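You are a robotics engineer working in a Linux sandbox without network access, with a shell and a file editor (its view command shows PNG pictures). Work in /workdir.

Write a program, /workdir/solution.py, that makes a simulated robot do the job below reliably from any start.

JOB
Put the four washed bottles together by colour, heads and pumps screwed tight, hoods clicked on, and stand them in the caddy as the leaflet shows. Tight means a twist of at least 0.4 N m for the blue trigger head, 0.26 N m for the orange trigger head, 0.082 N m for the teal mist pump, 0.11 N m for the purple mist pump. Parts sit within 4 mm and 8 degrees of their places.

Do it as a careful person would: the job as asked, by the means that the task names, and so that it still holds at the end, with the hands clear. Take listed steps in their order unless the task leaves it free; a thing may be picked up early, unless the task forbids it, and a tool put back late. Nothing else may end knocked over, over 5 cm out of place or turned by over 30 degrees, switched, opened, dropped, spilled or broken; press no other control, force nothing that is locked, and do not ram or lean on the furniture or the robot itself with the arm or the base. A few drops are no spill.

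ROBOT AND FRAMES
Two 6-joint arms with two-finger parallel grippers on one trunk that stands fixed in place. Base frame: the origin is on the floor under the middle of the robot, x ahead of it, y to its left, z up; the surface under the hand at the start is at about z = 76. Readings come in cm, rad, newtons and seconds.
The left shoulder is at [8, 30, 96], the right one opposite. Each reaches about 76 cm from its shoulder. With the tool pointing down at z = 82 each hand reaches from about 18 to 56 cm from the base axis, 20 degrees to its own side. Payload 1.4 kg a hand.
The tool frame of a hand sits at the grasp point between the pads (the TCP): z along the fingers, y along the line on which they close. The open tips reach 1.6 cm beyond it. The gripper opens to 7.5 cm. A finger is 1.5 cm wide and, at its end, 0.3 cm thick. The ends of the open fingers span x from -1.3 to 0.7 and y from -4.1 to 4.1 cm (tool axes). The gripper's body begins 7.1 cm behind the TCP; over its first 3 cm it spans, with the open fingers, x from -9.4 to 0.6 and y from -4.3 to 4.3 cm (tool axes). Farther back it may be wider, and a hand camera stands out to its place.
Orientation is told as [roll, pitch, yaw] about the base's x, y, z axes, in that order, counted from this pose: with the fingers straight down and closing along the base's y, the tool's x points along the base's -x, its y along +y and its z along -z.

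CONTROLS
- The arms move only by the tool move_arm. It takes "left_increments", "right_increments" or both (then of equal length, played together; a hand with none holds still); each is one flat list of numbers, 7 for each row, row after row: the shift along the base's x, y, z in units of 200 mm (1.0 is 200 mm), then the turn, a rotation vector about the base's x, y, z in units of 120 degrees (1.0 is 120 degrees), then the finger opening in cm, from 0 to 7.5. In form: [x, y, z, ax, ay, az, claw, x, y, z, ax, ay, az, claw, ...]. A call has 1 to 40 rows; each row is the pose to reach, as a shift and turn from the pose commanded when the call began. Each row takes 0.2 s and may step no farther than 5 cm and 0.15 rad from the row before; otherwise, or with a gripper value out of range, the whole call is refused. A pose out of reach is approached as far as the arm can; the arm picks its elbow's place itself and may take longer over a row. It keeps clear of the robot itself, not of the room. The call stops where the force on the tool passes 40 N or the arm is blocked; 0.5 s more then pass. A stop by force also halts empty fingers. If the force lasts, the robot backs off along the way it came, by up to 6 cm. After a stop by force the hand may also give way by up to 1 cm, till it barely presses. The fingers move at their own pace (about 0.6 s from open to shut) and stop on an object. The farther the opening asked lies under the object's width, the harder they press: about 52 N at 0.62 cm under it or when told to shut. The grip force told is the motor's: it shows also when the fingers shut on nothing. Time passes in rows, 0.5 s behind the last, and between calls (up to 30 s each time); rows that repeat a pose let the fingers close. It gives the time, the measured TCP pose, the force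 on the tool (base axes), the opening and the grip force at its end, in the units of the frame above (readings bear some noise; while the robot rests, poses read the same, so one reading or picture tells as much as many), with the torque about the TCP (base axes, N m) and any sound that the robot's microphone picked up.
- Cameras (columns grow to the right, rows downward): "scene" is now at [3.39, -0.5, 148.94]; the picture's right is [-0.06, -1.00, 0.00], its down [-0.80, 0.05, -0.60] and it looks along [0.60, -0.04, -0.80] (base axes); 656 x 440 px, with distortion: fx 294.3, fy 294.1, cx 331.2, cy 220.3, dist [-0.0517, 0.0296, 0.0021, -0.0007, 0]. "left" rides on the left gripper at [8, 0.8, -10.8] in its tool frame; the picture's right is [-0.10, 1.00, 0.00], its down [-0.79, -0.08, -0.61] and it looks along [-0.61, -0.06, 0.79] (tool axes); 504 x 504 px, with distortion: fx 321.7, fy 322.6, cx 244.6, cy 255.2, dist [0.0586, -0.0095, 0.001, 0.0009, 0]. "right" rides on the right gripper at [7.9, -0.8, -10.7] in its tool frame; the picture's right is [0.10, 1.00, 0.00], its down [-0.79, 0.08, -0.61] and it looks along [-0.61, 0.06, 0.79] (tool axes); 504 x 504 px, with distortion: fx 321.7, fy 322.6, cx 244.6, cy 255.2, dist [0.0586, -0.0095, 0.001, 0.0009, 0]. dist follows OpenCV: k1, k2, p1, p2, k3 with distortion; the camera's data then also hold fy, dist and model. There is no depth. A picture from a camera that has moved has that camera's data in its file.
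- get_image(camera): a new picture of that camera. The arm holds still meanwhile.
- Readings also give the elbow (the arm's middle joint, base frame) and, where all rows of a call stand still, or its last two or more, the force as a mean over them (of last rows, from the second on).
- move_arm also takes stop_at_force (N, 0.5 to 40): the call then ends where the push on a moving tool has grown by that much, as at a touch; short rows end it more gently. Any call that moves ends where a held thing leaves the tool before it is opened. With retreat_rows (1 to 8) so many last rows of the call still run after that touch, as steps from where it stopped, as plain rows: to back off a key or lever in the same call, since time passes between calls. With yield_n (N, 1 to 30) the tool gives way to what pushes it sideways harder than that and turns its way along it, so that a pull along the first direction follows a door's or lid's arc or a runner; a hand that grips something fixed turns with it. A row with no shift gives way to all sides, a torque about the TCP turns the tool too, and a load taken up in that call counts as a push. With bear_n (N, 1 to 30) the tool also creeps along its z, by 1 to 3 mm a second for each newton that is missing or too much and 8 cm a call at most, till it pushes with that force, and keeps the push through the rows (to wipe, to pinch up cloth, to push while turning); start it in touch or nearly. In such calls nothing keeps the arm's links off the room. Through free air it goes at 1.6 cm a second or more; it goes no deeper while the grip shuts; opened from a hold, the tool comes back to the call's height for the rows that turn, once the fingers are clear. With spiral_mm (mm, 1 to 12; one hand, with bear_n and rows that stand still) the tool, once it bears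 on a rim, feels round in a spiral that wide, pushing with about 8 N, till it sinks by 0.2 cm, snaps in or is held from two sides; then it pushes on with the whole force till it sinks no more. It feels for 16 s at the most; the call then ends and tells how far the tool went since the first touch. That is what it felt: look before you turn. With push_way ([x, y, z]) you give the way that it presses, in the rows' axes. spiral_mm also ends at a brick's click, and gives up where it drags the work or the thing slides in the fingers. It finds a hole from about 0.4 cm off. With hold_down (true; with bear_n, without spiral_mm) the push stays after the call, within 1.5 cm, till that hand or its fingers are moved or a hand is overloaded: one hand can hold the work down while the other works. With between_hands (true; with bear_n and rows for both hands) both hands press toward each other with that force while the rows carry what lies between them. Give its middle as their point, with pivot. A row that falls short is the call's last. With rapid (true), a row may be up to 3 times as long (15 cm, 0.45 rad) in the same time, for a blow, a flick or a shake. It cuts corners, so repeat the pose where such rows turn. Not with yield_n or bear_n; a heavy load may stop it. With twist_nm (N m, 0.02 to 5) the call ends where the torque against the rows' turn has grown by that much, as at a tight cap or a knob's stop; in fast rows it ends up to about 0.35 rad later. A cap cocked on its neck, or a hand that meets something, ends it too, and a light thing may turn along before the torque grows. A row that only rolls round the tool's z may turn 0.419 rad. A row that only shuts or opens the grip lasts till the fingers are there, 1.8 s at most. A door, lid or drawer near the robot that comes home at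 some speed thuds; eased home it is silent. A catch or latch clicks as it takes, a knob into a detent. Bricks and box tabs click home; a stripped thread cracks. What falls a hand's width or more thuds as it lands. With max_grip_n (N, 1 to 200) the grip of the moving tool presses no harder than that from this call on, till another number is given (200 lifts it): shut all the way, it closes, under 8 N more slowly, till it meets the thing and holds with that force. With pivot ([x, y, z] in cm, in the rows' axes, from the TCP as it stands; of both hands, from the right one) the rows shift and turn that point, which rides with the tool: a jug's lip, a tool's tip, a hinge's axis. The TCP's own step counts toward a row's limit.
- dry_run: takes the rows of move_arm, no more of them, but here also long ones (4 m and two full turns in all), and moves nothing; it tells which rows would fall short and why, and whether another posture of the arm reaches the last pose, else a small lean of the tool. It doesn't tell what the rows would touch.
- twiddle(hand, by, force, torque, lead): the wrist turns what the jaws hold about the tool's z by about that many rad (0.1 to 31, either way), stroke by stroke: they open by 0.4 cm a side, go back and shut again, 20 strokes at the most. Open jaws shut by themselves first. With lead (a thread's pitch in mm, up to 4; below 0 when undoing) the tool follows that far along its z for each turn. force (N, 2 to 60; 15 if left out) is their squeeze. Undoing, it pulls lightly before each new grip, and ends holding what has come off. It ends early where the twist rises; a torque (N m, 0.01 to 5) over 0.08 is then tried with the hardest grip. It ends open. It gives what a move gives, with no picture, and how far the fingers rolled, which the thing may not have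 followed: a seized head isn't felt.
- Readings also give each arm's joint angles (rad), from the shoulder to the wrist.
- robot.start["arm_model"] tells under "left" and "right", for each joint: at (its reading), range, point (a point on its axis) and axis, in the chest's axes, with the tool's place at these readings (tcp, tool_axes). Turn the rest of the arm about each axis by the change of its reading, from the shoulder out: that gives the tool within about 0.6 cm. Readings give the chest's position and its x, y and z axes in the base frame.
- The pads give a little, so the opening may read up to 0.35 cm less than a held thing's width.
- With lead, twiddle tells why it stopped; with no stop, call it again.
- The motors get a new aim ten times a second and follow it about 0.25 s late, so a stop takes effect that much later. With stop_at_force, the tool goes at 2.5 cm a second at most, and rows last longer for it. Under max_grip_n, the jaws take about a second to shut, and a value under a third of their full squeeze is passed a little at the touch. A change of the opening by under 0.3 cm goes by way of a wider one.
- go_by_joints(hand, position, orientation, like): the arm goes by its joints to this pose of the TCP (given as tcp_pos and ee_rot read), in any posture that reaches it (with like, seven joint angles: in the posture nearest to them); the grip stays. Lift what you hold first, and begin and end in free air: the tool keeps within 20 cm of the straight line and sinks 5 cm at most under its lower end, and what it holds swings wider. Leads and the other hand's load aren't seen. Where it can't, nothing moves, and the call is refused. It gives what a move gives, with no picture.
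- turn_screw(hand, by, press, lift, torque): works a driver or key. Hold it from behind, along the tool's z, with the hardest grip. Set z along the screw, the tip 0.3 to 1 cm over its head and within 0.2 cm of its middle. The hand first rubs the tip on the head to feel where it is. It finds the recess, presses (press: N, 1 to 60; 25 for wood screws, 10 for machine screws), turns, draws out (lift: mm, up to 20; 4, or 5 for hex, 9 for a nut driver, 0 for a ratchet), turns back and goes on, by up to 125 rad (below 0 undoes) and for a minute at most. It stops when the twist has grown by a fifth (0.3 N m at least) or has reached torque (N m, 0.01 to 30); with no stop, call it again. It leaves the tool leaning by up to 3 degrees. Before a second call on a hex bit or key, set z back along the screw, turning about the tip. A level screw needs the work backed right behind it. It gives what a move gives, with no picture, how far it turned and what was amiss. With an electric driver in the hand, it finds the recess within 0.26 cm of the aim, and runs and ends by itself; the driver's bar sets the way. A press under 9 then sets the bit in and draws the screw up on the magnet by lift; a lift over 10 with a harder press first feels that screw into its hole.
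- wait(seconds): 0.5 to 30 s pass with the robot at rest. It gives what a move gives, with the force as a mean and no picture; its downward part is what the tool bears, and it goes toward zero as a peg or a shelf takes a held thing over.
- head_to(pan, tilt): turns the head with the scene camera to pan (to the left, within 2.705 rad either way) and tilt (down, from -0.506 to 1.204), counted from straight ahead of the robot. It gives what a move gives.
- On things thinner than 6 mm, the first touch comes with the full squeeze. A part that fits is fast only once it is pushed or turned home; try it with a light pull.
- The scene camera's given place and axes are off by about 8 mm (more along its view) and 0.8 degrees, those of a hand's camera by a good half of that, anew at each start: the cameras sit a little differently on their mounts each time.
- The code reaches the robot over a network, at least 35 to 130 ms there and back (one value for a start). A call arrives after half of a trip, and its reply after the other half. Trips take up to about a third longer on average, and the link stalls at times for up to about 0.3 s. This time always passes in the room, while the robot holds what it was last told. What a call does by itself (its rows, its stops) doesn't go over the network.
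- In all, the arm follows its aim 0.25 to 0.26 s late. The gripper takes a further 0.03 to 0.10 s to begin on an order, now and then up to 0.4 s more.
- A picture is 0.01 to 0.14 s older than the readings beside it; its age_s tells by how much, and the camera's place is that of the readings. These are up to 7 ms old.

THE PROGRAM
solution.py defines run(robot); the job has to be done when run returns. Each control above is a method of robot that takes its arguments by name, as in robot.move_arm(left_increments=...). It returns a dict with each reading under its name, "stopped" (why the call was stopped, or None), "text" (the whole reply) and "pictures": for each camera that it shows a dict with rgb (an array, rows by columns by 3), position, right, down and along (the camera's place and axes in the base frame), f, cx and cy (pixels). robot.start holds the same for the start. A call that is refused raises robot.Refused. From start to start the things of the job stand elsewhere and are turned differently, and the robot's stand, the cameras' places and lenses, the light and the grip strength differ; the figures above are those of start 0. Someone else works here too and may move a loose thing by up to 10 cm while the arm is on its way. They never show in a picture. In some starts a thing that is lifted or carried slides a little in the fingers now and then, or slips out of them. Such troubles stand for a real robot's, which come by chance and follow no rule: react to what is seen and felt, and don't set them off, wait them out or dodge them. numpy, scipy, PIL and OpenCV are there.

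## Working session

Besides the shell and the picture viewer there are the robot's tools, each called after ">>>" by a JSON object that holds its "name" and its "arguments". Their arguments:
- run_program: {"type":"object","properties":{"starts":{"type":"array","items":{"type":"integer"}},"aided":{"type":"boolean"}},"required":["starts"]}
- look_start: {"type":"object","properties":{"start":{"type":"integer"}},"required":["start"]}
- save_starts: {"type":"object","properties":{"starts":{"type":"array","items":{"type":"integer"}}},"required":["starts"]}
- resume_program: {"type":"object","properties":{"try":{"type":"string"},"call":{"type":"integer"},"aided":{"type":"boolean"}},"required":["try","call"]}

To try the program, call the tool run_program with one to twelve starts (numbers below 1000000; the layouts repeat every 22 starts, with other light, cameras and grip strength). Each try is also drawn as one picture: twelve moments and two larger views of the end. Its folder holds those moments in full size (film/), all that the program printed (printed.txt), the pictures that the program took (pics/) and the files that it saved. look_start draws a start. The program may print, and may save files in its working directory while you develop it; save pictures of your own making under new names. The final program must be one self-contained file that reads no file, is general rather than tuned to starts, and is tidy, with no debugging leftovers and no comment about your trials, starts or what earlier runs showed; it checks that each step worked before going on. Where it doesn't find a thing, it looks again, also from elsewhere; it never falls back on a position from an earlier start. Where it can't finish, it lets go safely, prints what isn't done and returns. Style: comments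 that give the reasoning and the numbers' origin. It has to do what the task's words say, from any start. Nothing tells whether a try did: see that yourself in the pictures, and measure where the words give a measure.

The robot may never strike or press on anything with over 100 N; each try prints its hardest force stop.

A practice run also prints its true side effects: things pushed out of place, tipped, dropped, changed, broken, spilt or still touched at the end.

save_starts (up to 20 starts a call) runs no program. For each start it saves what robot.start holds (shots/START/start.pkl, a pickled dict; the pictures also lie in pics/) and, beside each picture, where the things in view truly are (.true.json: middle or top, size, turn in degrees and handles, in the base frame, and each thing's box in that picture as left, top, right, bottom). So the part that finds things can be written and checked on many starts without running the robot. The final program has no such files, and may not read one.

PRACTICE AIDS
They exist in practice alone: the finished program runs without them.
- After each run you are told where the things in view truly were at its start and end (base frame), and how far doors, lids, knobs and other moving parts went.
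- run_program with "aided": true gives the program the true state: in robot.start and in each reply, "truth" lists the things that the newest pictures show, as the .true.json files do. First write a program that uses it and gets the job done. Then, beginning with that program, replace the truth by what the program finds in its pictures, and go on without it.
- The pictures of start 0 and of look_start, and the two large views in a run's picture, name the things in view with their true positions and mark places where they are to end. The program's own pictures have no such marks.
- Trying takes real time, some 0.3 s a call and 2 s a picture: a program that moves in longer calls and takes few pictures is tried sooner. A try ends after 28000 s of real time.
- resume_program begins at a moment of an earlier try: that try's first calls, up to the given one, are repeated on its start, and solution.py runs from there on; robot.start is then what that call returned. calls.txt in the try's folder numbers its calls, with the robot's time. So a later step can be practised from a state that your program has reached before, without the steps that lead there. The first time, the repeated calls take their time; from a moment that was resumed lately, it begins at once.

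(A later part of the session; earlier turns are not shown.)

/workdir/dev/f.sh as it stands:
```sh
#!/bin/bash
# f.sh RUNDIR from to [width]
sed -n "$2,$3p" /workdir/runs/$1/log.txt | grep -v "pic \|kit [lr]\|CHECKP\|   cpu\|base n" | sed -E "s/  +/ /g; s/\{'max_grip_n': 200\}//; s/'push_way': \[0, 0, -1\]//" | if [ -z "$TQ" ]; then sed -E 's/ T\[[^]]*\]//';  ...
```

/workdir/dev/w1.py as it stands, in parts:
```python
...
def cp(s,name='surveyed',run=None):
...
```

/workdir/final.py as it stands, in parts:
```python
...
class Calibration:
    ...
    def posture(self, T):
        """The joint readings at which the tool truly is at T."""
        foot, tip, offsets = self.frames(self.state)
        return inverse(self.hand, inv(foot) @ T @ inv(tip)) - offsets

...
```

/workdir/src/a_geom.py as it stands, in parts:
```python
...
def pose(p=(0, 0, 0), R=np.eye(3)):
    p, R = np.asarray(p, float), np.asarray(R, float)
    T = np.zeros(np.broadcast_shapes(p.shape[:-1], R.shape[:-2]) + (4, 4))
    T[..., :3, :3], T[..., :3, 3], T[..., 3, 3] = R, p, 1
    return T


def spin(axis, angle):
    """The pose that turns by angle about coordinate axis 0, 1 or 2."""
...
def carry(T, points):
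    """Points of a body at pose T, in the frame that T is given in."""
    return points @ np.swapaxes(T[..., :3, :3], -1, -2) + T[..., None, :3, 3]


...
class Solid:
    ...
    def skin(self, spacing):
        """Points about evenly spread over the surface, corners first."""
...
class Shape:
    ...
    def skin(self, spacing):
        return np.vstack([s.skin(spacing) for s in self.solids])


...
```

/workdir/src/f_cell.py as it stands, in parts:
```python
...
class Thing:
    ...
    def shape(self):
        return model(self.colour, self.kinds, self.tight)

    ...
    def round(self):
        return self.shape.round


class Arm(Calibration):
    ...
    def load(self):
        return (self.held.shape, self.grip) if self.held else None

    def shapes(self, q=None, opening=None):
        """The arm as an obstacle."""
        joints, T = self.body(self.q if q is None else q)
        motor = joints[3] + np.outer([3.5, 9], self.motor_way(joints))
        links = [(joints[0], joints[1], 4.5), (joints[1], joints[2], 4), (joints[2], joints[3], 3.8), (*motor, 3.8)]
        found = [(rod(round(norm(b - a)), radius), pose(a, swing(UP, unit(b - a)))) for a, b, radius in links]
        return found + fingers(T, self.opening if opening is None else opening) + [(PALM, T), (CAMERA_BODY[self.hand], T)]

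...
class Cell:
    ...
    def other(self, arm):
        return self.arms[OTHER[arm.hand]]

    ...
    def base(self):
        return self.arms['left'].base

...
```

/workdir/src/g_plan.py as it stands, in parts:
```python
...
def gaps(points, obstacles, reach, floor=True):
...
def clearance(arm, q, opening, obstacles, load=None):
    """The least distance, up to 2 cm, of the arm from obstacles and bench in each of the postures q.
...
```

```bash
cd /workdir; cat runs/031_start58/printed.txt; TQ=1 dev/f.sh 031_start58 1 200 190
```

```text
[]
 STEP tighten the orange head
 #782 t1470.2 l n2 p[25.73, 54.76, 107.64] F[1.3, 1.5, -0.1] T[0.05, 0.0, -0.03] o4.65/0.1 
 #783 t1471.2 l n1 p[25.73, 54.78, 107.62] F[0.9, -0.2, 0.8] T[0.01, 0.01, 0.02] o7.45/0.0  
 #784 t1479.2 r n37 p[42.93, -25.13, 100.96] F[-4.4, -0.3, -2.7] T[0.0, -0.02, 0.02] o1.81/55.1 
 #785 t1481.6 r n9 p[46.11, -22.13, 97.24] F[5.4, 0.6, 1.0] T[0.02, 0.06, 0.01] o1.81/55.2 
 fit1 orange bottle n241 sup0.91 d[ 0.09 0.13 -0.01] r[ 0.6 -0.8 0.1] -> [ 0.61 -11.02 84.99] ax[-0.28 -0.42 0.86] TRUE err[-0.04 -0.07 0.17] tilt31
 #787 t1488.8 l n29 p[44.37, -14.29, 87.69] F[-1.4, 0.7, 2.7] T[0.05, 0.04, -0.07] o7.45/0.0 
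 fit2 orange bottle n351 sup0.83 d[ 0.07 0.2 -0.12] r[-0.3 -1. 0. ] -> [ 0.8 -10.86 84.89] ax[-0.3 -0.41 0.86] TRUE err[0.06 0.13 0.05] tilt31
 #789 t1490.5 l n4 p[47.14, -15.76, 87.36] F[0.0, -0.1, 1.6] T[0.06, 0.01, 0.01] o7.45/0.1 
 #790 t1491.5 l n2 p[48.06, -16.24, 87.16] F[-2.3, 2.0, 1.3] T[-0.05, -0.01, 0.01] o7.45/0.1 
 #791 t1493.2 l n4 p[50.17, -17.44, 87.02] F[-1.6, 2.7, 1.2] T[-0.02, -0.02, 0.06] o7.45/0.0 {'stop_at_force': 20} 
 #792 t1494.2 l n2 p[50.17, -17.39, 86.91] F[1.1, -1.9, -1.2] T[-0.02, 0.02, 0.01] o7.45/0.0 
 #793 t1496.0 l n1 p[50.19, -17.36, 86.92] F[0.3, -1.3, -0.1] T[-0.03, -0.09, 0.01] o4.93/32.5 {'max_grip_n': np.float64(34.90691489361702)} 
 #794 t1505.3 r n30 p[46.35, -21.65, 97.37] F[3.7, 0.4, 0.9] T[0.08, -0.01, 0.09] o1.81/55.4 {'twist_nm': 0.22} 
 twist 0.06 done 2.38
 #795 t1506.5 l n1 p[50.25, -17.4, 86.96] F[0.0, 1.6, -0.6] T[-0.09, -0.01, 0.0] o7.5/0.1  
 #796 t1511.3 r n21 p[46.32, -22.08, 97.1] F[1.3, -0.1, -0.5] T[0.0, 0.04, 0.02] o1.81/54.8 
 #797 t1512.3 r n2 p[46.09, -22.15, 97.28] F[3.4, -1.1, 1.4] T[-0.01, 0.03, 0.0] o1.81/55.3 
 #798 t1514.0 l n1 p[50.2, -17.35, 86.97] F[1.4, -0.7, -0.5] T[-0.03, 0.0, -0.06] o4.96/32.3 {'max_grip_n': np.float64(34.90691489361702)} 
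 #799 t1524.2 r n30 p[46.22, -21.61, 97.42] F[2.7, -1.2, -0.1] T[0.15, -0.09, 0.08] o1.81/55.0 {'twist_nm': 0.22} 
 twist 0.07 done 2.39
 #800 t1525.2 l n1 p[50.25, -17.35, 86.93] F[0.6, -1.7, -1.0] T[-0.07, -0.01, 0.02] o7.46/0.0  
 #801 t1530.1 r n21 p[46.15, -22.02, 97.24] F[3.5, -0.1, 0.8] T[-0.03, 0.05, 0.0] o1.81/55.0 
 #802 t1531.0 r n2 p[46.18, -22.21, 97.29] F[3.5, 0.9, 0.2] T[-0.09, 0.02, -0.02] o1.81/55.1 
 #803 t1532.8 l n1 p[50.2, -17.32, 86.88] F[-0.5, 0.4, -0.4] T[-0.03, -0.07, 0.01] o4.91/32.5 {'max_grip_n': np.float64(34.90691489361702)} 
 #804 t1540.5 r n30 p[46.07, -21.91, 97.48] F[-1.5, 0.7, -0.2] T[0.01, 0.03, -0.09] o1.81/55.0 {'twist_nm': 0.22} ['stopped in row 22 (right hand): the torque grew by the amount asked; the c
 twist -0.08 done 1.69
 #805 t1541.6 r n2 p[46.08, -21.98, 97.44] F[4.8, -1.2, 2.2] T[-0.11, 0.07, 0.29] o1.81/55.1 
 twist 0.20 done 1.73
 #806 t1542.6 r n2 p[46.02, -21.98, 97.34] F[6.3, -0.7, 0.6] T[0.0, -0.03, 0.41] o1.81/55.0 
 twist 0.31 done 1.78
 #807 t1543.7 r n2 p[46.03, -22.03, 97.3] F[-3.6, 0.6, -1.2] T[-0.13, -0.26, 0.26] o1.81/54.5 
 twist 0.33 done 1.82
 #808 t1544.7 r n2 p[46.03, -22.04, 97.27] F[2.2, -0.7, 1.2] T[-0.06, -0.15, 0.35] o1.81/54.9 
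 twist 0.34 done 1.87
 #809 t1545.7 r n2 p[46.0, -22.03, 97.24] F[4.3, -1.2, 1.3] T[-0.03, -0.07, 0.45] o1.81/55.1 
 twist 0.39 done 1.92
 #810 t1546.7 r n2 p[46.05, -22.0, 97.24] F[1.2, -0.3, -1.3] T[-0.04, -0.33, 0.47] o1.81/55.0 
 twist 0.54 done 1.96
 #811 t1547.7 r n2 p[46.06, -22.01, 97.22] F[0.4, 0.2, 0.1] T[-0.12, -0.24, 0.38] o1.81/54.6 
 twist 0.41 done 2.01
 #812 t1548.7 r n2 p[46.07, -22.04, 97.16] F[4.4, -1.0, -0.3] T[-0.06, -0.3, 0.56] o1.81/54.6 
 twist 0.60 done 2.05
 #813 t1549.7 r n2 p[46.07, -22.06, 97.13] F[-1.1, -1.8, -0.9] T[-0.09, -0.43, 0.77] o1.81/54.4 
 twist 0.83 done 2.09
 #814 t1550.7 l n1 p[50.16, -17.44, 86.74] F[0.3, 0.4, 0.2] T[0.02, 0.04, -0.02] o7.5/0.0  
 #815 t1554.0 l n7 p[44.39, -14.18, 87.77] F[1.6, -1.9, -1.2] T[0.03, 0.0, -0.03] o7.5/0.0 {'stop_at_force': 25} 
 #816 t1560.4 l n29 p[25.94, 54.74, 107.9] F[0.9, 1.4, 2.1] T[0.06, 0.02, -0.04] o7.5/0.1 
 STEP stand the orange bottle in the caddy
 #817 t1569.1 r n32 p[36.11, -26.4, 94.56] F[0.4, -0.5, 0.7] T[0.0, 0.03, -0.02] o1.81/55.6 
 fit3 orange bottle n245 sup0.90 d[ 0.01 0.06 -0.04] r[ 0.4 -0.3 1.3] -> [-13.51 -20.97 80.39] ax[-0. -0.01 1. ] TRUE err[-0.02 0.07 0.16] tilt1
 #819 t1571.4 r n2 p[36.38, -26.45, 93.93] F[3.3, 1.2, -0.1] T[0.01, 0.04, 0.02] o1.81/54.8 
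 #820 t1572.4 r n2 p[36.23, -26.46, 93.67] F[-1.1, -0.5, -0.6] T[0.0, 0.07, 0.01] o1.81/55.0 
 #821 t1573.9 r n3 p[36.28, -26.46, 91.42] F[0.3, -0.6, 0.9] T[-0.02, 0.01, -0.03] o1.81/54.4 {'stop_at_force': 20} 
 #822 t1574.9 r n2 p[36.17, -26.45, 91.23] F[2.1, 0.9, 0.3] T[0.0, 0.05, 0.02] o1.81/54.6 
 #823 t1575.9 r n2 p[36.14, -26.4, 90.91] F[-1.2, -0.6, 1.2] T[0.0, 0.05, 0.02] o1.81/54.6 {'stop_at_force': 20} 
 #824 t1577.3 r n4 p[36.14, -26.42, 90.9] F[-1.2, 0.2, 3.5] T[0.02, 0.04, 0.03] o1.81/55.2 {'bear_n': 3, } 
 #825 t1578.3 r n1 p[36.15, -26.44, 90.85] F[-2.1, -0.4, 0.2] T[0.0, 0.0, 0.03] o4.0/0.1  
 #826 t1579.9 r n5 p[36.25, -26.55, 95.31] F[-0.6, -0.3, -1.1] T[0.0, 0.0, -0.03] o4.0/0.0 
 fit4 orange bottle n287 sup0.97 d[-0.01 0.15 0.1 ] r[-0.2 -0.1 -0.2] -> [-13.46 -21. 76.7 ] ax[-0. 0. 1.] TRUE err[-0.07 0.03 0.18] tilt0
 PICK orange bottle right shroud m11.0 op+2.2 z14.3 | tilt47 az88 p[-13.4 -19.9 91. ] lw0.47 -> tilt47 az90 p[ 0. -9.1 91.7] lw0.48
 #828 t1589.3 r n25 p[34.69, -29.61, 97.14] F[-0.1, -0.3, 1.6] T[-0.06, 0.02, 0.05] o4.0/0.0 
 #829 t1590.5 r n3 p[36.05, -30.94, 97.05] F[-1.0, 0.6, 0.4] T[-0.01, 0.04, 0.02] o4.0/0.0 
 #830 t1591.3 r n1 p[36.04, -30.94, 97.06] F[0.9, -0.7, -0.3] T[-0.05, 0.02, 0.0] o4.0/0.1  
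 fit5 orange bottle n248 sup0.99 d[-0.06 -0. 0.15] r[-0.2 0.2 -0.5] -> [-13.55 -20.99 76.75] ax[0. 0. 1.] TRUE err[-0.14 0.03 0.23] tilt0
 #832 t1592.8 r n3 p[36.32, -27.92, 94.02] F[0.9, -0.9, 0.6] T[-0.02, 0.06, 0.08] o4.0/0.1 
 fit6 orange bottle n275 sup0.96 d[0.05 0. 0.17] r[-0.1 0.1 0.3] -> [-13.5 -20.98 76.77] ax[0. 0. 1.] TRUE err[-0.09 0.03 0.25] tilt0
 #834 t1594.1 r n2 p[36.19, -27.0, 93.43] F[0.0, -1.0, 0.4] T[-0.03, 0.05, 0.07] o4.0/0.0 
 #835 t1595.1 r n2 p[36.36, -26.25, 92.81] F[-0.9, 0.0, 0.5] T[0.01, 0.03, 0.01] o4.0/0.0 
 #836 t1596.1 r n2 p[36.4, -26.23, 92.5] F[0.3, -1.0, 0.7] T[-0.01, -0.01, -0.01] o4.0/0.1 
 #837 t1597.1 r n2 p[36.22, -26.31, 92.44] F[3.4, -1.9, -1.4] T[-0.02, -0.02, 0.01] o4.0/0.1 
 #838 t1598.1 r n2 p[36.29, -26.32, 92.51] F[-0.4, 1.0, -1.2] T[-0.02, -0.01, 0.0] o4.0/0.1 
 #839 t1599.1 r n2 p[36.27, -26.23, 92.62] F[1.5, -1.7, -2.3] T[-0.02, -0.02, 0.03] o4.0/0.0 
 #840 t1600.6 r n3 p[36.43, -24.6, 90.96] F[-0.2, -0.4, 0.6] T[-0.01, 0.02, 0.03] o4.0/0.1 {'stop_at_force': 20} 
 #841 t1601.6 r n1 p[36.5, -24.57, 90.94] F[-0.1, 0.2, 0.1] T[-0.01, 0.0, -0.01] o1.76/55.1  
 #842 t1603.4 r n4 p[36.47, -24.55, 93.77] F[0.1, 0.0, -1.5] T[0.03, -0.05, 0.04] o1.76/55.4 {'stop_at_force': 25} 
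 fit7 orange bottle n125 sup0.99 d[ 0. -0.11 0.06] r[0.1 0.1 0. ] -> [-13.34 -20.99 79.64] ax[0. 0. 1.] TRUE err[0.06 0.03 0.31] tilt1
 #844 t1606.7 r n12 p[49.73, -14.15, 95.22] F[-0.4, 1.3, 2.5] T[0.01, 0.05, 0.0] o1.76/55.2 
 fit8 orange bottle n125 sup0.96 d[ 0.01 -0.15 0.01] r[-1.4 -0.4 -0.7] -> [ -0.17 -10.65 81.32] ax[0. 0.03 1. ] TRUE err[ 0.14 -0.18 0.2 ] tilt1
 #846 t1614.5 l n29 p[46.23, -9.66, 94.39] F[-0.2, 0.3, 3.2] T[-0.05, 0.01, -0.03] o7.5/0.1 
 fit9 orange bottle n139 sup0.97 d[0.05 0.17 0.21] r[-0.4 0. 0.1] -> [ -0.14 -10.98 81.25] ax[0. 0.06 1. ] TRUE err[0.07 0.05 0.41] tilt2
 fit10 orange bottle n306 sup0.90 d[-0.03 0.15 -0.04] r[1.4 1.1 0.2] -> [ -0.38 -10.75 80.99] ax[0.02 0.02 1. ] TRUE err[-0.06 0.09 0.16] tilt2
 COMPARE 2 (0.1, 1.5) [-0.05 0.22 0.02 1.12 0.85 0.2 ] [0.04 0.05 0.05 0.3 0.24 0.2 ]
 #848 t1615.9 r n2 p[49.77, -14.14, 94.79] F[-6.9, 1.4, -2.1] T[-0.11, 0.01, -0.02] o1.76/54.9 
 #849 t1616.9 r n2 p[49.83, -14.07, 94.8] F[1.2, -0.5, -2.0] T[-0.05, -0.01, -0.03] o1.76/55.0 
 #850 t1617.9 r n2 p[49.82, -14.08, 94.61] F[0.8, -0.4, -2.7] T[0.09, 0.05, 0.01] o1.76/54.6 
 #851 t1618.9 r n2 p[49.77, -14.15, 94.56] F[0.3, -0.6, -2.9] T[-0.02, -0.06, 0.02] o1.76/54.8 
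 #852 t1620.7 r n4 p[49.8, -14.07, 92.03] F[1.1, 0.8, 0.2] T[-0.09, 0.05, 0.0] o1.76/55.3 {'stop_at_force': 12} 
 #853 t1622.1 r n4 p[49.78, -14.03, 91.49] F[-0.3, -0.8, 5.6] T[-0.44, 0.03, -0.01] o1.76/55.3 {'bear_n': 4, } 
 fit11 orange bottle n102 sup0.91 d[ 0.05 -0.14 -0.01] r[-0.4 -0.4 0.6] -> [ 0.23 -10.06 77.67] ax[-0.02 -0.01 1. ] TRUE err[ 0.24 0.08 -2.65] tilt0
 fit12 orange bottle n105 sup0.92 d[ 0.06 -0.04 -0.12] r[-0.1 -0.3 -0. ] -> [ 0.33 -10.12 77.56] ax[-0.02 -0.01 1. ] TRUE err[ 0.3 0.04 -2.77] tilt0
 fit13 orange bottle n238 sup0.97 d[-0.08 0.06 -0.05] r[ 1. 0.6 -0.5] -> [ 0.07 -9.87 77.63] ax[-0.01 -0.03 1. ] TRUE err[ 0.14 0.17 -2.7 ] tilt0
 COMPARE 2 (0.1, 1.5) [-0.06 0.06 -0.08 0.78 0.56 -0.1 ] [0.03 0.06 0.04 0.34 0.25 0.2 ]
 #856 t1624.4 r n1 p[49.78, -14.06, 91.54] F[1.1, -0.7, 0.4] T[0.04, -0.02, 0.02] o3.98/0.0  
 #857 t1626.0 r n5 p[49.62, -17.26, 94.11] F[0.8, 0.4, -1.7] T[-0.01, -0.07, 0.01] o3.98/0.2 
 fit14 orange bottle n260 sup0.92 d[-0. 0.1 0.15] r[-0.2 -0.1 -0. ] -> [ 0.06 -10.01 77.55] ax[-0. 0. 1.] TRUE err[-0.05 0.11 0.22] tilt0
 fit15 orange bottle n273 sup0.98 d[-0.01 -0.15 0.1 ] r[0.6 0.2 0.2] -> [ 0.01 -10.05 77.5 ] ax[ 0. -0.01 1. ] TRUE err[-0.07 -0.02 0.18] tilt0
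 #860 t1630.8 r n17 p[25.76, -54.87, 107.84] F[0.9, -1.2, 1.3] T[0.0, -0.02, 0.01] o3.98/0.1 
 #861 t1635.1 l n18 p[38.74, -8.4, 90.72] F[1.0, 0.6, 0.5] T[0.05, 0.02, 0.0] o7.5/0.0 
 fit16 teal bottle n98 sup0.96 d[ 0.07 0.01 -0.01] r[-0.1 -0.3 -0. ] -> [ 0.09 2.94 77.39] ax[-0.01 0. 1. ] TRUE err[0.06 0.14 0.02] tilt0
 fit17 purple bottle n98 sup0.97 d[0.01 0.11 0.03] r[-0.2 -0.3 -0. ] -> [ 0.15 -2.86 77.43] ax[-0. 0. 1.] TRUE err[0.03 0.05 0.05] tilt0
 fit18 blue bottle n217 sup0.94 d[0.03 0.1 0.1 ] r[-0.1 -0.3 0.2] -> [ 0.1 10.44 77.5 ] ax[-0. 0. 1.] TRUE err[0.07 0.15 0.18] tilt0
 fit19 orange bottle n249 sup0.90 d[0.09 0.05 0.06] r[-0.1 0.2 -0.5] -> [ 0.09 -10.1 77.46] ax[0. 0. 1.] TRUE err[0.01 0.01 0.13] tilt0
 #863 t1641.2 l n25 p[37.33, 48.91, 103.71] F[4.8, -1.0, 1.4] T[0.02, 0.04, 0.05] o7.5/0.1 
 #864 t1643.4 l n8 p[25.58, 54.74, 107.68] F[0.3, -0.5, -0.8] T[0.05, 0.02, -0.02] o7.5/0.0 
cpu 12.531285836 MB 597
```

```bash
cd /workdir; ls runs/029_start58 | head -20; sed -n '778,803p' runs/029_start58/calls.txt | cut -c1-220; echo; sed -n '776,786p' runs/031_start58/calls.txt | cut -c1-220; TQ=1 dev/f.sh 029_start58 1348 1364 230; echo; TQ=1 dev/f.sh 029_start59 1185 1243 230
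```

```text
calls.txt
cp_f1.pkl
cp_f2.pkl
cp_f3.pkl
cp_f4.pkl
cp_f5.pkl
cp_f6.pkl
cp_f7.pkl
cp_s1.pkl
cp_s10.pkl
cp_s11.pkl
cp_s12.pkl
cp_s13.pkl
cp_s14.pkl
cp_s15.pkl
cp_s16.pkl
cp_s17.pkl
cp_s18.pkl
cp_s19.pkl
cp_s2.pkl
778 1465.0 s move_arm
779 1466.7 s move_arm
780 1468.5 s move_arm
781 1468.5 s get_image
782 1470.1 s move_arm
783 1477.7 s move_arm
784 1480.5 s move_arm
785 1480.6 s get_image
786 1486.9 s move_arm
787 1487.0 s get_image
788 1488.7 s move_arm
789 1489.7 s move_arm
790 1490.8 s move_arm
791 1492.4 s move_arm
792 1493.4 s move_arm
793 1494.4 s move_arm
794 1495.4 s move_arm
795 1497.2 s move_arm
796 1501.2 s move_arm
797 1502.2 s move_arm
798 1503.2 s move_arm
799 1504.2 s move_arm
800 1505.2 s move_arm
801 1508.4 s move_arm
802 1514.0 s move_arm
803 1518.2 s move_arm

776 1458.0 s move_arm
777 1459.4 s move_arm
778 1465.0 s move_arm
779 1466.7 s move_arm
780 1468.5 s move_arm
781 1468.5 s get_image
782 1470.2 s move_arm
783 1471.2 s move_arm
784 1479.2 s move_arm
785 1481.6 s move_arm
786 1481.7 s get_image
 fit184 orange bottle n322 sup0.98 d[-0.1 -0.07 -0.1 ] r[-0.7 0.4 -0.5] -> [-18.21 -4.65 86.17] ax[-0.12 -0.39 0.91] TRUE err[-0.14 -0.15 0.02] tilt25
 #788 t1488.7 l n4 p[31.4, -7.92, 91.25] F[-1.8, 2.6, 0.2] T[0.01, -0.01, -0.02] o7.45/0.1 
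 #789 t1489.7 l n2 p[31.46, -9.1, 90.79] F[-2.0, 2.4, 0.3] T[-0.03, 0.03, 0.0] o7.45/0.2 
 #790 t1490.8 l n2 p[31.44, -9.04, 90.63] F[0.7, -0.5, 1.8] T[0.11, 0.01, 0.04] o7.45/0.0 
 #791 t1492.4 l n3 p[30.74, -11.18, 89.63] F[-3.0, 3.7, 0.7] T[-0.02, -0.01, -0.06] o7.45/0.0 {'stop_at_force': 20} 
 #792 t1493.4 l n2 p[31.08, -11.07, 89.66] F[-0.2, 0.4, 1.3] T[0.01, -0.01, 0.03] o7.45/0.1 
 #793 t1494.4 l n2 p[30.91, -10.96, 89.39] F[-1.7, 1.6, 1.5] T[0.03, 0.0, 0.01] o7.45/0.1 
 #794 t1495.4 l n2 p[30.91, -11.04, 89.4] F[-3.2, 1.7, 0.4] T[0.0, -0.02, 0.01] o7.45/0.0 
 #795 t1497.2 l n1 p[30.95, -11.06, 89.42] F[-0.4, -0.5, 0.0] T[0.0, -0.03, 0.05] o4.9/32.5 {'max_grip_n': np.float64(34.90691489361702)} 
 #796 t1501.2 r n30 p[29.44, -15.62, 99.31] F[1.8, 0.5, -0.1] T[-0.02, 0.15, -0.01] o1.81/55.0 {'twist_nm': 0.22} ['stopped in row 12 (right hand): the torque grew by the amount asked; the commanded pose is now the measured one'] 
 twist -0.05 done 0.85
 #797 t1502.2 r n2 p[29.42, -15.64, 99.29] F[-4.5, 1.7, -3.5] T[-0.25, -0.26, 0.32] o1.81/55.0 
 twist 0.42 done 0.89
 #798 t1503.2 r n2 p[29.41, -15.63, 99.27] F[-2.1, 3.0, -2.9] T[-0.33, -0.4, 0.6] o1.81/55.1 
 twist 0.72 done 0.93
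 #799 t1504.2 r n2 p[29.36, -15.56, 99.28] F[-1.9, 3.5, -0.3] T[-0.38, -0.48, 0.68] o1.81/55.3 
 twist 0.82 done 0.97

 fit176 orange head n183 sup0.90 d[-0.05 0.03 0.06] r[-0.4 -0.1 0. ] -> [-13.26 -16.59 87.76] ax[-0. 0. 1.] TRUE err[-0.1 0.05 0.19] tilt0
 #682 t1171.6 r n2 p[31.21, -31.53, 95.1] F[1.4, 1.0, 1.2] T[0.01, 0.0, 0.0] o3.99/0.1 
 #683 t1172.5 r n2 p[31.26, -31.41, 94.12] F[0.3, -0.4, 0.7] T[0.06, 0.02, 0.02] o3.99/0.0 
 #684 t1173.5 r n2 p[31.22, -31.47, 93.94] F[1.6, 0.2, -0.3] T[0.03, 0.0, 0.02] o3.99/0.1 
 #685 t1174.5 r n2 p[31.25, -31.66, 94.06] F[1.0, 0.7, -0.3] T[-0.01, 0.0, 0.02] o3.99/0.1 
 #686 t1175.5 r n2 p[31.28, -31.51, 94.09] F[-0.5, 0.0, -0.9] T[0.01, 0.01, 0.02] o3.99/0.1 
 #687 t1177.0 r n3 p[31.06, -31.6, 91.77] F[-2.8, 0.8, -0.8] T[-0.03, -0.02, -0.03] o3.99/0.0 {'stop_at_force': 20} 
 #688 t1178.0 r n2 p[31.21, -31.49, 91.57] F[-1.9, -0.2, -0.1] T[-0.02, 0.01, -0.03] o3.99/0.1 
 #689 t1179.0 r n2 p[31.21, -31.51, 91.66] F[-0.5, -0.5, -1.6] T[-0.01, -0.03, -0.01] o3.99/0.1 
 #690 t1180.1 r n1 p[31.23, -31.53, 91.64] F[0.8, -0.7, 0.6] T[0.02, -0.02, 0.0] o1.8/60.3  
 fit177 orange head n154 sup0.94 d[ 0.09 -0.04 -0.02] r[ 0.9 1.1 -0.2] -> [-13.21 -16.62 87.73] ax[ 0.02 -0.01 1. ] TRUE err[-0.09 0.05 0.14] tilt0
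 #692 t1184.1 r n16 p[31.35, -31.82, 91.63] F[1.5, -0.9, -0.1] T[-0.03, 0.01, -0.02] o1.8/60.0 
 #693 t1185.5 r n4 p[31.32, -31.82, 91.58] F[-1.4, 0.5, 3.0] T[-0.02, 0.0, 0.0] o1.8/59.8 {'bear_n': 5, } 
 #694 t1191.1 r n25 p[31.36, -30.94, 91.25] F[-0.3, 0.9, 5.5] T[-0.1, -0.2, -0.02] o1.8/60.2 {'bear_n': 10, } 
 #695 t1192.6 r n5 p[31.59, -30.81, 91.11] F[0.7, -0.4, 10.4] T[-0.05, -0.11, 0.02] o1.8/59.9 {'bear_n': 10, } 
 #696 t1194.4 r n4 p[31.3, -31.23, 93.84] F[0.1, 0.8, -3.0] T[0.06, -0.06, 0.01] o1.8/60.0 {'stop_at_force': 20} 
 fit178 orange head n165 sup0.94 d[-0.01 -0.01 -0. ] r[-0. 0.5 0.1] -> [-13.31 -16.47 90.16] ax[ 0.04 -0.01 1. ] TRUE err[-0.01 0.02 0.1 ] tilt3
 hanging, standing [np.float64(0.9855072463768115), np.float64(0.40132450331125874)]
 STEP tighten the orange head
 #698 t1195.8 l n1 p[25.37, 54.62, 107.35] F[0.4, -0.2, -0.9] T[-0.01, 0.03, 0.02] o7.49/0.0  
 #699 t1203.3 r n35 p[34.04, -15.2, 97.95] F[2.4, 1.4, 0.0] T[-0.03, 0.02, 0.03] o1.8/60.2 
 #700 t1206.9 r n15 p[35.14, -4.35, 100.64] F[-2.3, -3.9, -3.4] T[0.01, 0.0, -0.03] o1.8/60.3 
 fit179 orange bottle n225 sup0.93 d[-0.03 0.12 -0.04] r[0.8 0.3 0.3] -> [-6.16 15.01 87.33] ax[-0.26 -0.26 0.93] TRUE err[-0.08 -0.02 0.29] tilt22
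 #702 t1212.4 l n23 p[36.69, 4.66, 92.91] F[-0.3, 0.2, 2.1] T[0.03, 0.1, 0.07] o7.49/0.1 
 fit180 orange bottle n316 sup0.93 d[ 0.04 0.01 -0.13] r[-1.4 -0.2 -0.8] -> [-6.12 14.89 87.16] ax[-0.26 -0.23 0.94] TRUE err[-0.07 -0.09 0.06] tilt22
 #704 t1214.2 l n5 p[36.76, 1.79, 91.6] F[-1.0, 2.2, 1.5] T[0.0, 0.04, -0.02] o7.49/0.1 
 #705 t1215.2 l n2 p[37.29, 0.88, 91.44] F[-0.9, 0.8, 1.3] T[0.01, 0.0, 0.03] o7.49/0.0 
 #706 t1216.3 l n2 p[37.18, 0.77, 91.43] F[-0.2, -0.4, -2.9] T[-0.04, -0.03, 0.05] o7.49/0.1 
 #707 t1217.2 l n2 p[37.2, 0.76, 91.36] F[-2.4, 1.1, -1.1] T[0.01, 0.01, -0.01] o7.49/0.1 
 #708 t1218.8 l n3 p[37.58, -1.37, 90.66] F[-1.8, 0.9, 0.6] T[0.01, 0.02, -0.02] o7.49/0.0 {'stop_at_force': 20} 
 #709 t1219.8 l n2 p[37.64, -1.57, 90.58] F[-3.4, 1.4, 0.7] T[-0.06, -0.01, -0.04] o7.49/0.0 
 #710 t1220.7 l n2 p[37.65, -1.59, 90.73] F[-0.8, -0.4, -1.9] T[0.02, -0.03, 0.02] o7.49/0.0 
 #711 t1221.7 l n2 p[37.77, -1.53, 90.75] F[-0.4, 1.0, 1.1] T[0.04, -0.01, 0.03] o7.49/0.1 
 #712 t1222.7 l n2 p[37.58, -1.52, 90.62] F[0.3, 1.0, 0.9] T[0.02, -0.03, 0.02] o7.49/0.0 
 #713 t1224.4 l n1 p[37.58, -1.54, 90.63] F[-0.8, 0.4, 0.2] T[0.01, -0.04, 0.0] o4.84/34.6 {'max_grip_n': np.float64(34.90691489361702)} 
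 #714 t1227.9 r n30 p[34.92, -4.41, 100.49] F[1.8, 2.3, 0.6] T[0.12, -0.01, -0.04] o1.8/60.0 {'twist_nm': 0.22} ['stopped in row 13 (right hand): the torque grew by the amount asked; the commanded pose is now the measured one'] ST
 twist -0.08 done 0.82
 #715 t1228.9 r n2 p[34.92, -4.43, 100.52] F[-4.4, -0.8, -3.6] T[-0.17, -0.31, 0.23] o1.8/60.4 
 twist 0.30 done 0.86
 #716 t1229.9 r n2 p[34.86, -4.44, 100.45] F[-3.8, 0.2, -2.7] T[-0.22, -0.36, 0.51] o1.8/60.2 
 twist 0.59 done 0.90
 #717 t1230.9 r n2 p[34.72, -4.48, 100.41] F[-5.1, 1.2, -3.1] T[-0.37, -0.44, 0.69] o1.8/59.7 
 twist 0.84 done 0.94
 #718 t1231.8 r n2 p[34.59, -4.49, 100.32] F[-5.7, 0.6, -3.7] T[-0.54, -0.56, 0.82] o1.81/60.2 
 twist 1.01 done 0.98
 #719 t1232.8 l n1 p[37.3, -1.53, 90.48] F[0.9, -1.3, -0.1] T[0.03, 0.06, -0.05] o7.46/0.1  
 #720 t1236.1 l n7 p[36.98, 4.65, 93.0] F[2.0, -0.1, -0.7] T[0.01, 0.02, 0.02] o7.46/0.1 {'stop_at_force': 25} 
 #721 t1241.3 l n23 p[25.58, 54.63, 107.82] F[1.1, 2.6, 2.9] T[-0.02, 0.02, -0.02] o7.46/0.0 
 STEP stand the orange bottle in the caddy
```

```bash
cd /workdir; ls runs/029_start58/pics | tail -62 | head -12; cat src/c_models.py; sed -n 1,140p src/f_cell.py
```

```text
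896_right.json
896_right.png
897_left.json
897_left.png
905_right.json
905_right.png
907_right.json
907_right.png
915_right.json
915_right.png
917_right.json
917_right.png


# ---------------------------------------------------------------------------------------------
# The robot's own shape, in the tool frame, as measured in pictures and by touch.
# ---------------------------------------------------------------------------------------------

FINGERTIP = 1.4  # how far the fingers reach beyond the TCP


def finger(side):
    """One finger with its inner face at y = 0. A section is z, then the spans in x and y. The first
    three are as the cameras show it; by touch, its root is bulkier."""
    sections = [box(xs, np.multiply(ys, side), [z]) for z, xs, ys in (
        (FINGERTIP, (-0.60, 0.68), (-0.03, 0.22)), (-1.42, (-2.94, 0.80), (0.05, 0.63)),
        (-5.07, (-5.96, 0.82), (0.16, 2.13)), (-3.2, (-4.45, 0.75), (0.3, 1.3)),
        (-5.5, (-9.0, 0.75), (0.3, 2.3)), (-8.5, (-9.4, 0.75), (0.3, 2.4)))]
    shape = Shape([Solid(np.vstack(sections[0:2]), 'dark'), Solid(np.vstack(sections[1:3]), 'dark'),
                   Solid(np.vstack(sections[3:]))])
    shape.sharp[:] = False  # black on black: only the silhouette shows
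    return shape


FINGERS = {side: finger(side) for side in (1, -1)}
PALM = Shape([Solid(box((-9.4, 0.85), (-4.3, 4.3), (-9.3, -5.5))),
              Solid(lathe([(3.0, -20), (3.0, -9)], WRIST[:2], 12))])
MOUNT = {hand: pose([7.96, 0.79 * s, -10.73]) @ spin(2, 0.0997 * s) @ spin(1, -0.6575) @ spin(2, np.pi / 2)
         for hand, s in SIDE.items()}
CAMERA_BODY = {hand: Shape([Solid(carry(MOUNT[hand], box((-1.4, 1.4), (-1.4, 1.4), (-1.7, 0.6)))),
                            Solid(box((-2, 7.5), (-1.2, 1.2), (-11.7, -10.3)))]) for hand in SIDE}


def fingers(T, opening):
    return [(shape, T @ pose([0, side * opening / 2, 0])) for side, shape in FINGERS.items()]


# ---------------------------------------------------------------------------------------------
# The furniture of the job, in the kit frame: the origin lies on the floor under the caddy's
# middle. Mat, racks, leaflet and tray keep their places round the caddy. Sizes are measured
# from pictures, to about half a millimetre.
# ---------------------------------------------------------------------------------------------

BENCH_TOP, MAT_TOP, CADDY_FLOOR, CADDY_TOP = 76.0, 76.6, 77.4, 80.2
MAT_X, MAT_Y = (-17, 13), (-38, 38)
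BENCH_X, BENCH_Y = (-20.5, 51), (-78, 62)
# The leaflet's order from left to right, with each hole's y and radius.
HOLES = {'blue': (10.2, 2.9), 'teal': (2.8, 2.0), 'purple': (-2.8, 1.7), 'orange': (-10.2, 2.65)}


def rack(xs, ys, top):
    legs = [Solid(box(xs, (y - 0.2, y + 0.2), (MAT_TOP, top - 0.4)), 'leg') for y in (ys[0] + 0.45, ys[1] - 0.45)]
    return Shape([Solid(plate(xs, ys, (top - 0.4, top), 0.4), 'grey')] + legs)


CADDY = Shape([Solid(plate((-4.12, 4.12), (-14, 14), (CADDY_TOP - 0.05, CADDY_TOP), 0.8), 'white'),
               Solid(box((-4.0, 4.0), (-13.7, 13.7), (MAT_TOP, CADDY_TOP - 0.05)))],
              [ring(radius, CADDY_TOP, (0, y), 32) for y, radius in HOLES.values()])
PUMP_RACK = rack((-6.2, -1.8), (-30, -17), 84.4)
HEAD_RACK = rack((4.3, 8.7), (-36, -16), 86.6)
MAT = Shape([Solid(box(MAT_X, MAT_Y, (MAT_TOP - 0.05, MAT_TOP)), 'mat')])
LEAFLET = Shape([Solid(slab([(14.3, 76.7), (29.3, 102.7), (29.35, 102.65), (14.35, 76.65)], 21.1) - [0, 15, 0], 'white'),
                 Solid(slab([(14.5, 76), (29.3, 102), (33.7, 76)], 20.8) - [0, 15, 0])])
TRAY_POSE = pose([21.7, -54.3, 0]) @ spin(2, 3 * DEG)
TRAY_RIM = Shape([Solid(plate((-12.15, 12.15), (-16.7, 16.7), (77.92, 77.97), 2.3), 'tray')])
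TRAY = Shape([Solid(box(xs, ys, (BENCH_TOP, top))) for xs, ys, top in (
    ((-12.1, -11.2), (-16.5, 16.5), 78), ((11.2, 12.1), (-16.5, 16.5), 78), ((-12, 12), (-16.7, -15.7), 78),
    ((-12, 12), (15.7, 16.7), 78), ((-12, 12), (-16.5, 16.5), 76.3))]
             + [Solid(box((10.5 * i, 11.6 * i), (15.0 * j, 16.1 * j), (BENCH_TOP, 78))) for i in (-1, 1) for j in (-1, 1)])
BENCH = Shape([Solid(box(BENCH_X, BENCH_Y, (BENCH_TOP - 0.05, BENCH_TOP)), 'bench')])
HOME = np.eye(4)
FURNITURE = [(shape, HOME) for shape in (CADDY, PUMP_RACK, HEAD_RACK, LEAFLET)]
LANDMARKS = FURNITURE + [(MAT, HOME), (BENCH, HOME), (TRAY_RIM, TRAY_POSE)]
# Sponge, basin, funnel, soap, beaker and brush as generous drums, then the wall and the side table.
CLUTTER = [(Shape([Solid(lathe([(radius, BENCH_TOP), (radius, BENCH_TOP + height)], (x, y), 10))]), HOME)
           for x, y, radius, height in ((20.5, 53, 6.3, 3.5), (43, 47, 14, 11), (36, 11, 4.5, 10),
                                        (46, 21.5, 4.5, 17), (47, -56, 4.5, 11), (46, -69, 6, 5))]
CLUTTER += [(Shape([Solid(box(*spans))]), HOME) for spans in (((51, 70), (-99, 99), (70, 170)),
                                                              ((-20, 20), (62, 99), (70, 88)))]
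FIXTURES = FURNITURE + CLUTTER + [(TRAY, TRAY_POSE)]


def ground(points, border=0.0):
    """Height of the mat or the bench under points."""
    x, y = points[..., 0], points[..., 1]
    on_mat = (x > MAT_X[0] - border) & (x < MAT_X[1] + border) & (abs(y) < MAT_Y[1] + border)
    return np.where(on_mat, MAT_TOP, BENCH_TOP)


def in_caddy(T):
    return CADDY.gap(HOME, T[None, :3, 3] + 0.5 * UP)[0] < 0


# ---------------------------------------------------------------------------------------------
# The parts. Each has its z along its axis, from a bottle's bottom or the lower rim of a collar
# or hood; a trigger head's nozzle points along its x.
# ---------------------------------------------------------------------------------------------

# Profile as (radius, z), then the neck's radius and the height of its lip.
BODIES = {
    'blue': ([(2.3, 0), (2.82, 0.5), (2.82, 4.9), (2.73, 6.5), (2.19, 8.3), (1.43, 10.3)], 1.21, 11.75),
    'orange': ([(2.03, 0), (2.56, 0.5), (2.56, 4.9), (2.46, 6.5), (2.08, 8.3), (1.39, 10.25)], 1.21, 11.75),
    'teal': ([(1.53, 0), (1.91, 0.4), (1.91, 6.1), (1.76, 6.6), (1.3, 7.1), (0.8, 7.5)], 0.74, 8.85),
    'purple': ([(1.23, 0), (1.62, 0.4), (1.62, 6.05), (1.56, 6.6), (1.23, 7.1), (0.8, 7.5)], 0.74, 8.85)}
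CLOSURE = {'teal': 'pump', 'purple': 'pump', 'blue': 'head', 'orange': 'head'}
TUBE = {'pump': 6.8, 'head': 9.1}
SEAT = {'pump': 7.72, 'head': 10.25}  # a tight collar's lower rim above the bottle's bottom
LOOSE = {'pump': 8.1, 'head': 10.9}  # the same before the thread takes
STARTED = {'pump': 7.92, 'head': 10.65}  # and after half a turn
HOOD_SEAT = SEAT['pump'] + 1.42
# Handles run along a part's axis; only a nozzle runs along the z of this frame.
NOZZLE = pose(4.68 * UP) @ spin(1, np.pi / 2) @ spin(2, np.pi / 2)
MAKESHIFT = ('tube', 'nozzle')  # handles that are good for getting a part out, but not for fitting it


def pieces(kind, colour):
    """A part's solids as (points, paint), and its handles as (what, lowest z, highest z, width)."""
    if kind == 'body':
        profile, neck, lip = BODIES[colour]
        return ([(lathe(profile), colour), (lathe([(neck, profile[-1][1]), (neck, lip)]), colour)],
                [('body', 0.6, 6.3, 2 * profile[1][0]), ('neck', profile[-1][1] + 0.1, lip, 2 * neck)])
    if kind == 'hood':
        return [(lathe([(1.09, 0), (1.09, 2.33)]), colour)], [('hood', 0, 2.33, 2.18)]
    if kind == 'pump':
        return ([(lathe([(1.17, 0), (1.17, 1.32), (1.05, 1.44)]), colour),
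                 (lathe([(0.9, 1.44), (0.9, 1.76), (0.57, 1.93)]), 'white'),
                 (lathe([(0.57, 1.93), (0.57, 3.2)], sides=12), 'white'),
                 (lathe([(0.15, -TUBE[kind]), (0.15, 0)], sides=8), 'tube')],
                [('collar', 0, 1.35, 2.34)])
    shroud = [(-3.26, 3.75), (-3.23, 4.21), (-1.21, 5.16), (3.55, 5.16), (3.55, 4.12), (0.5, 3.56), (-1.5, 3.5)]
    knee = [(2.99, 2.1), (2.45, 2.0)]
    return ([(lathe([(1.66, 0), (1.66, 1.57), (1.51, 1.72)]), colour),
             (lathe([(1.06, 1.72), (0.95, 3.12)], sides=14), 'white'), (slab(shroud, 0.88), 'white'),
             (box((3.55, 4.5), (-0.61, 0.61), (4.22, 5.14)), colour),
             (slab([(2.21, 3.8), (3.1, 3.8)] + knee, 0.5), colour),
             (slab(knee + [(3.06, 0.99), (4.05, 0.23), (4.27, 0.45)], 0.5), colour),
             (lathe([(0.2, -TUBE[kind]), (0.2, 0)], sides=8), 'tube')],
            [('collar', 0, 1.6, 3.32), ('shroud', 3.6, 5.16, 1.76), ('tube', -TUBE[kind], -0.5, 0.4),
             ('nozzle', 3.4, 4.5, 1.0)])


@lru_cache(None)
def model(colour, kinds, tight):
    """The shape of one part, or of a bottle with further parts on it, with its handles."""
    solids, handles, marks = [], [], []
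    for k, kind in enumerate(kinds):
        z = (SEAT if tight else STARTED).get(kind, HOOD_SEAT) if k else 0
        own, grips = pieces(kind, colour)
        hidden = (('tube',) if k else ()) + (('white',) if 'hood' in kinds else ())
        solids += [Solid(points + z * UP, paint) for points, paint in own if paint not in hidden]
        handles += [(what, low + z, high + z, width) for what, low, high, width in grips
                    if len(kinds) == 1 or what in ('body', 'collar', 'shroud')]
    if kinds == ('body',):
        marks = [ring(BODIES[colour][1] - 0.06, BODIES[colour][2])]
    shape = Shape(solids, marks)
    shape.handles, shape.round = handles, 'head' not in kinds
    return shape


# ---------------------------------------------------------------------------------------------
# The robot and what is known of the things round it
# ---------------------------------------------------------------------------------------------

FULL_OPEN = 7.5
SHUT = 0.1  # empty fingers read 0.0, and 0.23 on a tube
PARKED = np.array([-0.9, -0.2, 1.7, 1.0, 1.57, 0.0])  # raised and swung aside, off the scene camera's view
# The plate that carries the arms, with the margin that the robot keeps from it, both shoulders
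# and the camera mast, in the base frame.
PLATE = (17.4, 86.2)  # its front and its top
TRUNK = Shape([Solid(box((-12, PLATE[0]), (-45, 45), (70, PLATE[1])))]
              + [Solid(lathe([(radius, 70), (radius, top)], centre, 10))
                 for centre, radius, top in (((6, 30), 7, 101), ((6, -30), 7, 101), ((-3, 0), 7, 160))])
# The finger racks fill the foot of a hand camera's picture from side to side.
FINGER_RACKS = Shape([Solid(box((-9, 1), (-12, 12), (-9, -6.3)))])


class Thing:
    """A loose part. A bottle's kinds grow as further parts go on it."""

    def __init__(self, colour, kind):
        self.colour, self.kinds = colour, (kind,)
        self.pose = None
        self.missing, self.inspected, self.stationed = True, False, False
        self.tight = self.crossed = self.clicked = False
        self.turned = 0.0  # how far its pump or head has been screwed on in the air
        self.pushes = self.searches = 0

    def __str__(self):
        return f"{self.colour} {'bottle' if len(self.kinds) > 1 else self.kinds[0]}"

    @property
    def shape(self):
        return model(self.colour, self.kinds, self.tight)

    @property
    def middle(self):
        return at(self.pose, self.shape.centre)

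    @property
    def standing(self):
        return self.pose[2, 2] > 0.99

    @property
    def round(self):
        return self.shape.round


class Arm(Calibration):
    def __init__(self, hand, base):
        super().__init__(hand, base)
        self.claw = FULL_OPEN  # the opening last asked for
        self.held = self.grip = None  # the thing in the fingers and its pose in the tool frame
        self.pick = None  # the grasp that the fingers are in or about to take
        self.snagged = False  # a thing has slid off its grasp, but is still caught in the fingers
        self.refuge = None  # while the hand is among things: a pose that it can go straight back to
        self.parked = False

    def read(self, reply):
        def value(name):
            return np.array(reply[f'{self.hand}_{name}'], float)
        self.reading = pose(value('tcp_pos'), Rotation.from_euler('xyz', value('ee_rot')).as_matrix()) @ TOOL_DOWN
        self.q = np.delete(value('joint angles'), 2)
        self.opening = float(value('opening'))
        self.force, self.torque = value('ft_force'), value('torque')
        self.moved_to(self.q)
        self.locate()

    def locate(self):
        self.pose = self.tool(self.q)
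        if self.held:
            self.held.pose = self.pose @ self.grip

    @property
    def load(self):
        return (self.held.shape, self.grip) if self.held else None

    def shapes(self, q=None, opening=None):
        """The arm as an obstacle."""
        joints, T = self.body(self.q if q is None else q)
        motor = joints[3] + np.outer([3.5, 9], self.motor_way(joints))
        links = [(joints[0], joints[1], 4.5), (joints[1], joints[2], 4), (joints[2], joints[3], 3.8), (*motor, 3.8)]
        found = [(rod(round(norm(b - a)), radius), pose(a, swing(UP, unit(b - a)))) for a, b, radius in links]
        return found + fingers(T, self.opening if opening is None else opening) + [(PALM, T), (CAMERA_BODY[self.hand], T)]

    def motor_way(self, joints):
        """The side bend's motor stands off the wrist point along that joint's axis."""
        across = unit(np.cross(joints[..., 1, :] - joints[..., 0, :], joints[..., 2, :] - joints[..., 1, :]))
        return np.cross(unit(joints[..., 3, :] - joints[..., 2, :]), across)


@lru_cache(None)
def rod(length, radius):
    return Shape([Solid(lathe([(radius, -1), (radius, length + 1)], sides=8))])


class Cell:
    """Moves the arms, takes pictures, and keeps the poses of arms and things in the kit frame."""

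    def __init__(self, robot):
        self.robot = robot
        self.things = [Thing(colour, kind) for colour, closure in CLOSURE.items()
                       for kind in ('body', closure, 'hood')[:3 if closure == 'pump' else 2]]
        self.mats = dict.fromkeys(('scene', *SIDE), np.float32([0.16, -0.29, 4.3]))  # each camera's last view of the mat
        self.wary = False  # something is lost, and may stand anywhere
        self.arms = {hand: Arm(hand, HOME) for hand in SIDE}
        self.read(robot.start)

    def read(self, reply):
        self.reply = reply
        for arm in self.arms.values():
            arm.read(reply)
        self.listen(reply)
        for arm in self.arms.values():
            if arm.held and arm.opening < max(SHUT, arm.pick.width - 0.6):
                thing, arm.held, arm.snagged = arm.held, None, arm.opening > SHUT
                thing.missing = True
                raise Failed(f'the {thing} slipped in the fingers')

    def listen(self, reply):
        """A hood snaps as it takes, and pops if it comes loose again."""
        misters = [t for t in self.things if 'pump' in t.kinds[1:] and t.pose is not None]
        for sound in re.findall('snap|pop', reply['text'].partition('heard:')[2]) if misters else ():
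            nearest = min(misters, key=lambda t: min(norm(t.middle - arm.pose[:3, 3]) for arm in self.arms.values()))
            nearest.clicked = sound == 'snap'

    def note(self, *what):  # DEV
        pass  # DEV

    def other(self, arm):
        return self.arms[OTHER[arm.hand]]

    def free_arms(self):
        return [arm for arm in self.arms.values() if not arm.held]

    def holder(self, thing):
        return next((arm for arm in self.arms.values() if arm.held is thing), None)
```

```bash
cd /workdir; ls runs/029_start58/pics | grep -E "^(78|79|80)"; ls runs/029_start59/pics | grep -E "^(70|71)"; cat > dev/y1.py <<'E'
from w1 import *
import json
def campose(run,n,h):
    j=json.load(open(f'/workdir/runs/{run}/pics/{n}_{h}.json'))
    return pose(j['position'],np.array([j['right'],j['down'],j['along']]).T)
for s,run,name,nr,nl,pl,pr in ((58,'029_start58','s18',785,787,[30.95,-11.06,89.42],[29.68,-15.92,99.27]),(59,'029_start59','s17',701,703,[37.58,-1.54,90.63],[35.14,-4.35,100.64])):
    cell,_=cp(s,name,run); arm=cell.arms['right']; other=cell.arms['left']
    Tr=campose(run,nr,'right')@inv(MOUNT['right']); Tl=campose(run,nl,'left')@inv(MOUNT['left'])
    print(Tr[:3,3],Tl[:3,3]); Tl[:3,3]=pl
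    Tr,Tl=arm.base@Tr,other.base@Tl
    B=Tr@arm.grip; print('tool in bottle',(inv(B)@Tl).round(2))
    ql=other.posture(Tl); names=['upper','fore','wrist','motor','f1','f2','palm','cam']
    for a in np.arange(0,2.5,.2):
        Bk=B@spin(2,-a); q=arm.posture(Bk@inv(arm.grip)); pts=carry(Bk,arm.held.shape.skin(.3)); pts=pts[at(inv(Bk),pts)[:,2]>8]
        sh=other.shapes(ql,4.9)
        print(f'{a:.1f}','load',[f'{n}:{gaps(pts,[o],4,False).min():.1f}' for n,o in zip(names,sh)][2:],'arm',clearance(arm,q[None],1.8,sh).round(1), q.round(2))
E
cd dev; python y1.py
```

```text
787_right.json
787_right.png
790_right.json
790_right.png
793_left.json
793_left.png
795_left.json
795_left.png
801_right.json
801_right.png
802_left.json
802_left.png
804_right.json
804_right.png
805_left.json
805_left.pngTraceback (most recent call last):
  File "/workdir/dev/y1.py", line 8, in <module>
    Tr=campose(run,nr,'right')@inv(MOUNT['right']); Tl=campose(run,nl,'left')@inv(MOUNT['left'])
       ~~~~~~~^^^^^^^^^^^^^^^^
  File "/workdir/dev/y1.py", line 4, in campose
    j=json.load(open(f'/workdir/runs/{run}/pics/{n}_{h}.json'))
                ~~~~^^^^^^^^^^^^^^^^^^^^^^^^^^^^^^^^^^^^^^^^^^
FileNotFoundError: [Errno 2] No such file or directory: '/workdir/runs/029_start58/pics/785_right.json'
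```

```bash
cd /workdir; ls runs/029_start58/pics | grep png | tr '\n' ' ' | cut -c1-3000 | tail -c 1500; echo; ls runs/029_start59/pics | grep png | tr '\n' ' ' | tail -c 700; echo; grep -c pic runs/029_start58/log.txt; grep -n " pic " runs/029_start58/log.txt | grep -n "#78[0-9] "; cat runs/029_start58/pics/787_right.json | head -c 900
```

```text
t.png 458_right.png 460_left.png 464_right.png 465_left.png 468_right.png 469_left.png 472_left.png 474_left.png 479_right.png 481_right.png 511_right.png 516_left.png 518_left.png 528_left.png 530_left.png 540_left.png 544_right.png 553_right.png 556_right.png 558_right.png 568_right.png 570_right.png 579_right.png 583_left.png 585_left.png 591_left.png 593_left.png 595_right.png 599_left.png 600_right.png 602_left.png 603_right.png 610_left.png 614_left.png 616_left.png 623_left.png 629_left.png 632_left.png 634_right.png 670_left.png 679_left.png 682_left.png 684_left.png 696_left.png 699_left.png 701_right.png 705_left.png 706_right.png 709_left.png 710_right.png 713_right.png 716_right.png 719_right.png 721_right.png 734_right.png 738_left.png 740_left.png 748_left.png 750_left.png 761_left.png 765_right.png 774_right.png 777_right.png 779_right.png 787_right.png 790_right.png 793_left.png 795_left.png 801_right.png 802_left.png 804_right.png 805_left.png 813_right.png 819_right.png 821_right.png 830_right.png 836_right.png 840_right.png 842_left.png 860_right.png 869_right.png 872_right.png 874_right.png 880_right.png 882_right.png 885_left.png 892_right.png 893_left.png 896_right.png 897_left.png 905_right.png 907_right.png 915_right.png 917_right.png 919_left.png 925_right.png 926_left.png 929_right.png 930_left.png 935_right.png 937_right.png 944_right.png 946_right.png 948_left.png 955_right.png 956_left.png 959_right.png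 960_left.png 966_right.png 968_right.png 97

 534_right.png 540_right.png 542_right.png 544_left.png 550_right.png 551_left.png 554_right.png 555_left.png 558_right.png 560_right.png 563_right.png 565_right.png 572_right.png 576_right.png 584_right.png 587_right.png 589_right.png 600_right.png 602_right.png 604_left.png 609_right.png 612_left.png 617_right.png 631_right.png 635_scene.png 637_left.png 639_left.png 642_right.png 645_right.png 647_right.png 656_right.png 658_right.png 662_left.png 666_right.png 667_left.png 669_right.png 670_left.png 726_right.png 731_right.png 733_right.png 743_right.png 749_right.png 754_right.png 756_left.png 776_right.png 780_left.png 788_right.png 789_left.png 792_right.png 793_left.png 796_left.png 
225
168:1332: #781 pic right
169:1342: #785 pic right
170:1346: #787 pic left
{"position": [41.53, -27.35, 90.33], "right": [-1.0, -0.0002, -0.0062], "down": [-0.0056, 0.505, 0.8631], "along": [0.0029, 0.8631, -0.505], "f": 321.7, "cx": 244.6, "cy": 255.2, "fy": 322.6, "dist": [0.0586, -0.0095, 0.001, 0.0009, 0], "model": "radial", "age_s": 0.025}
```

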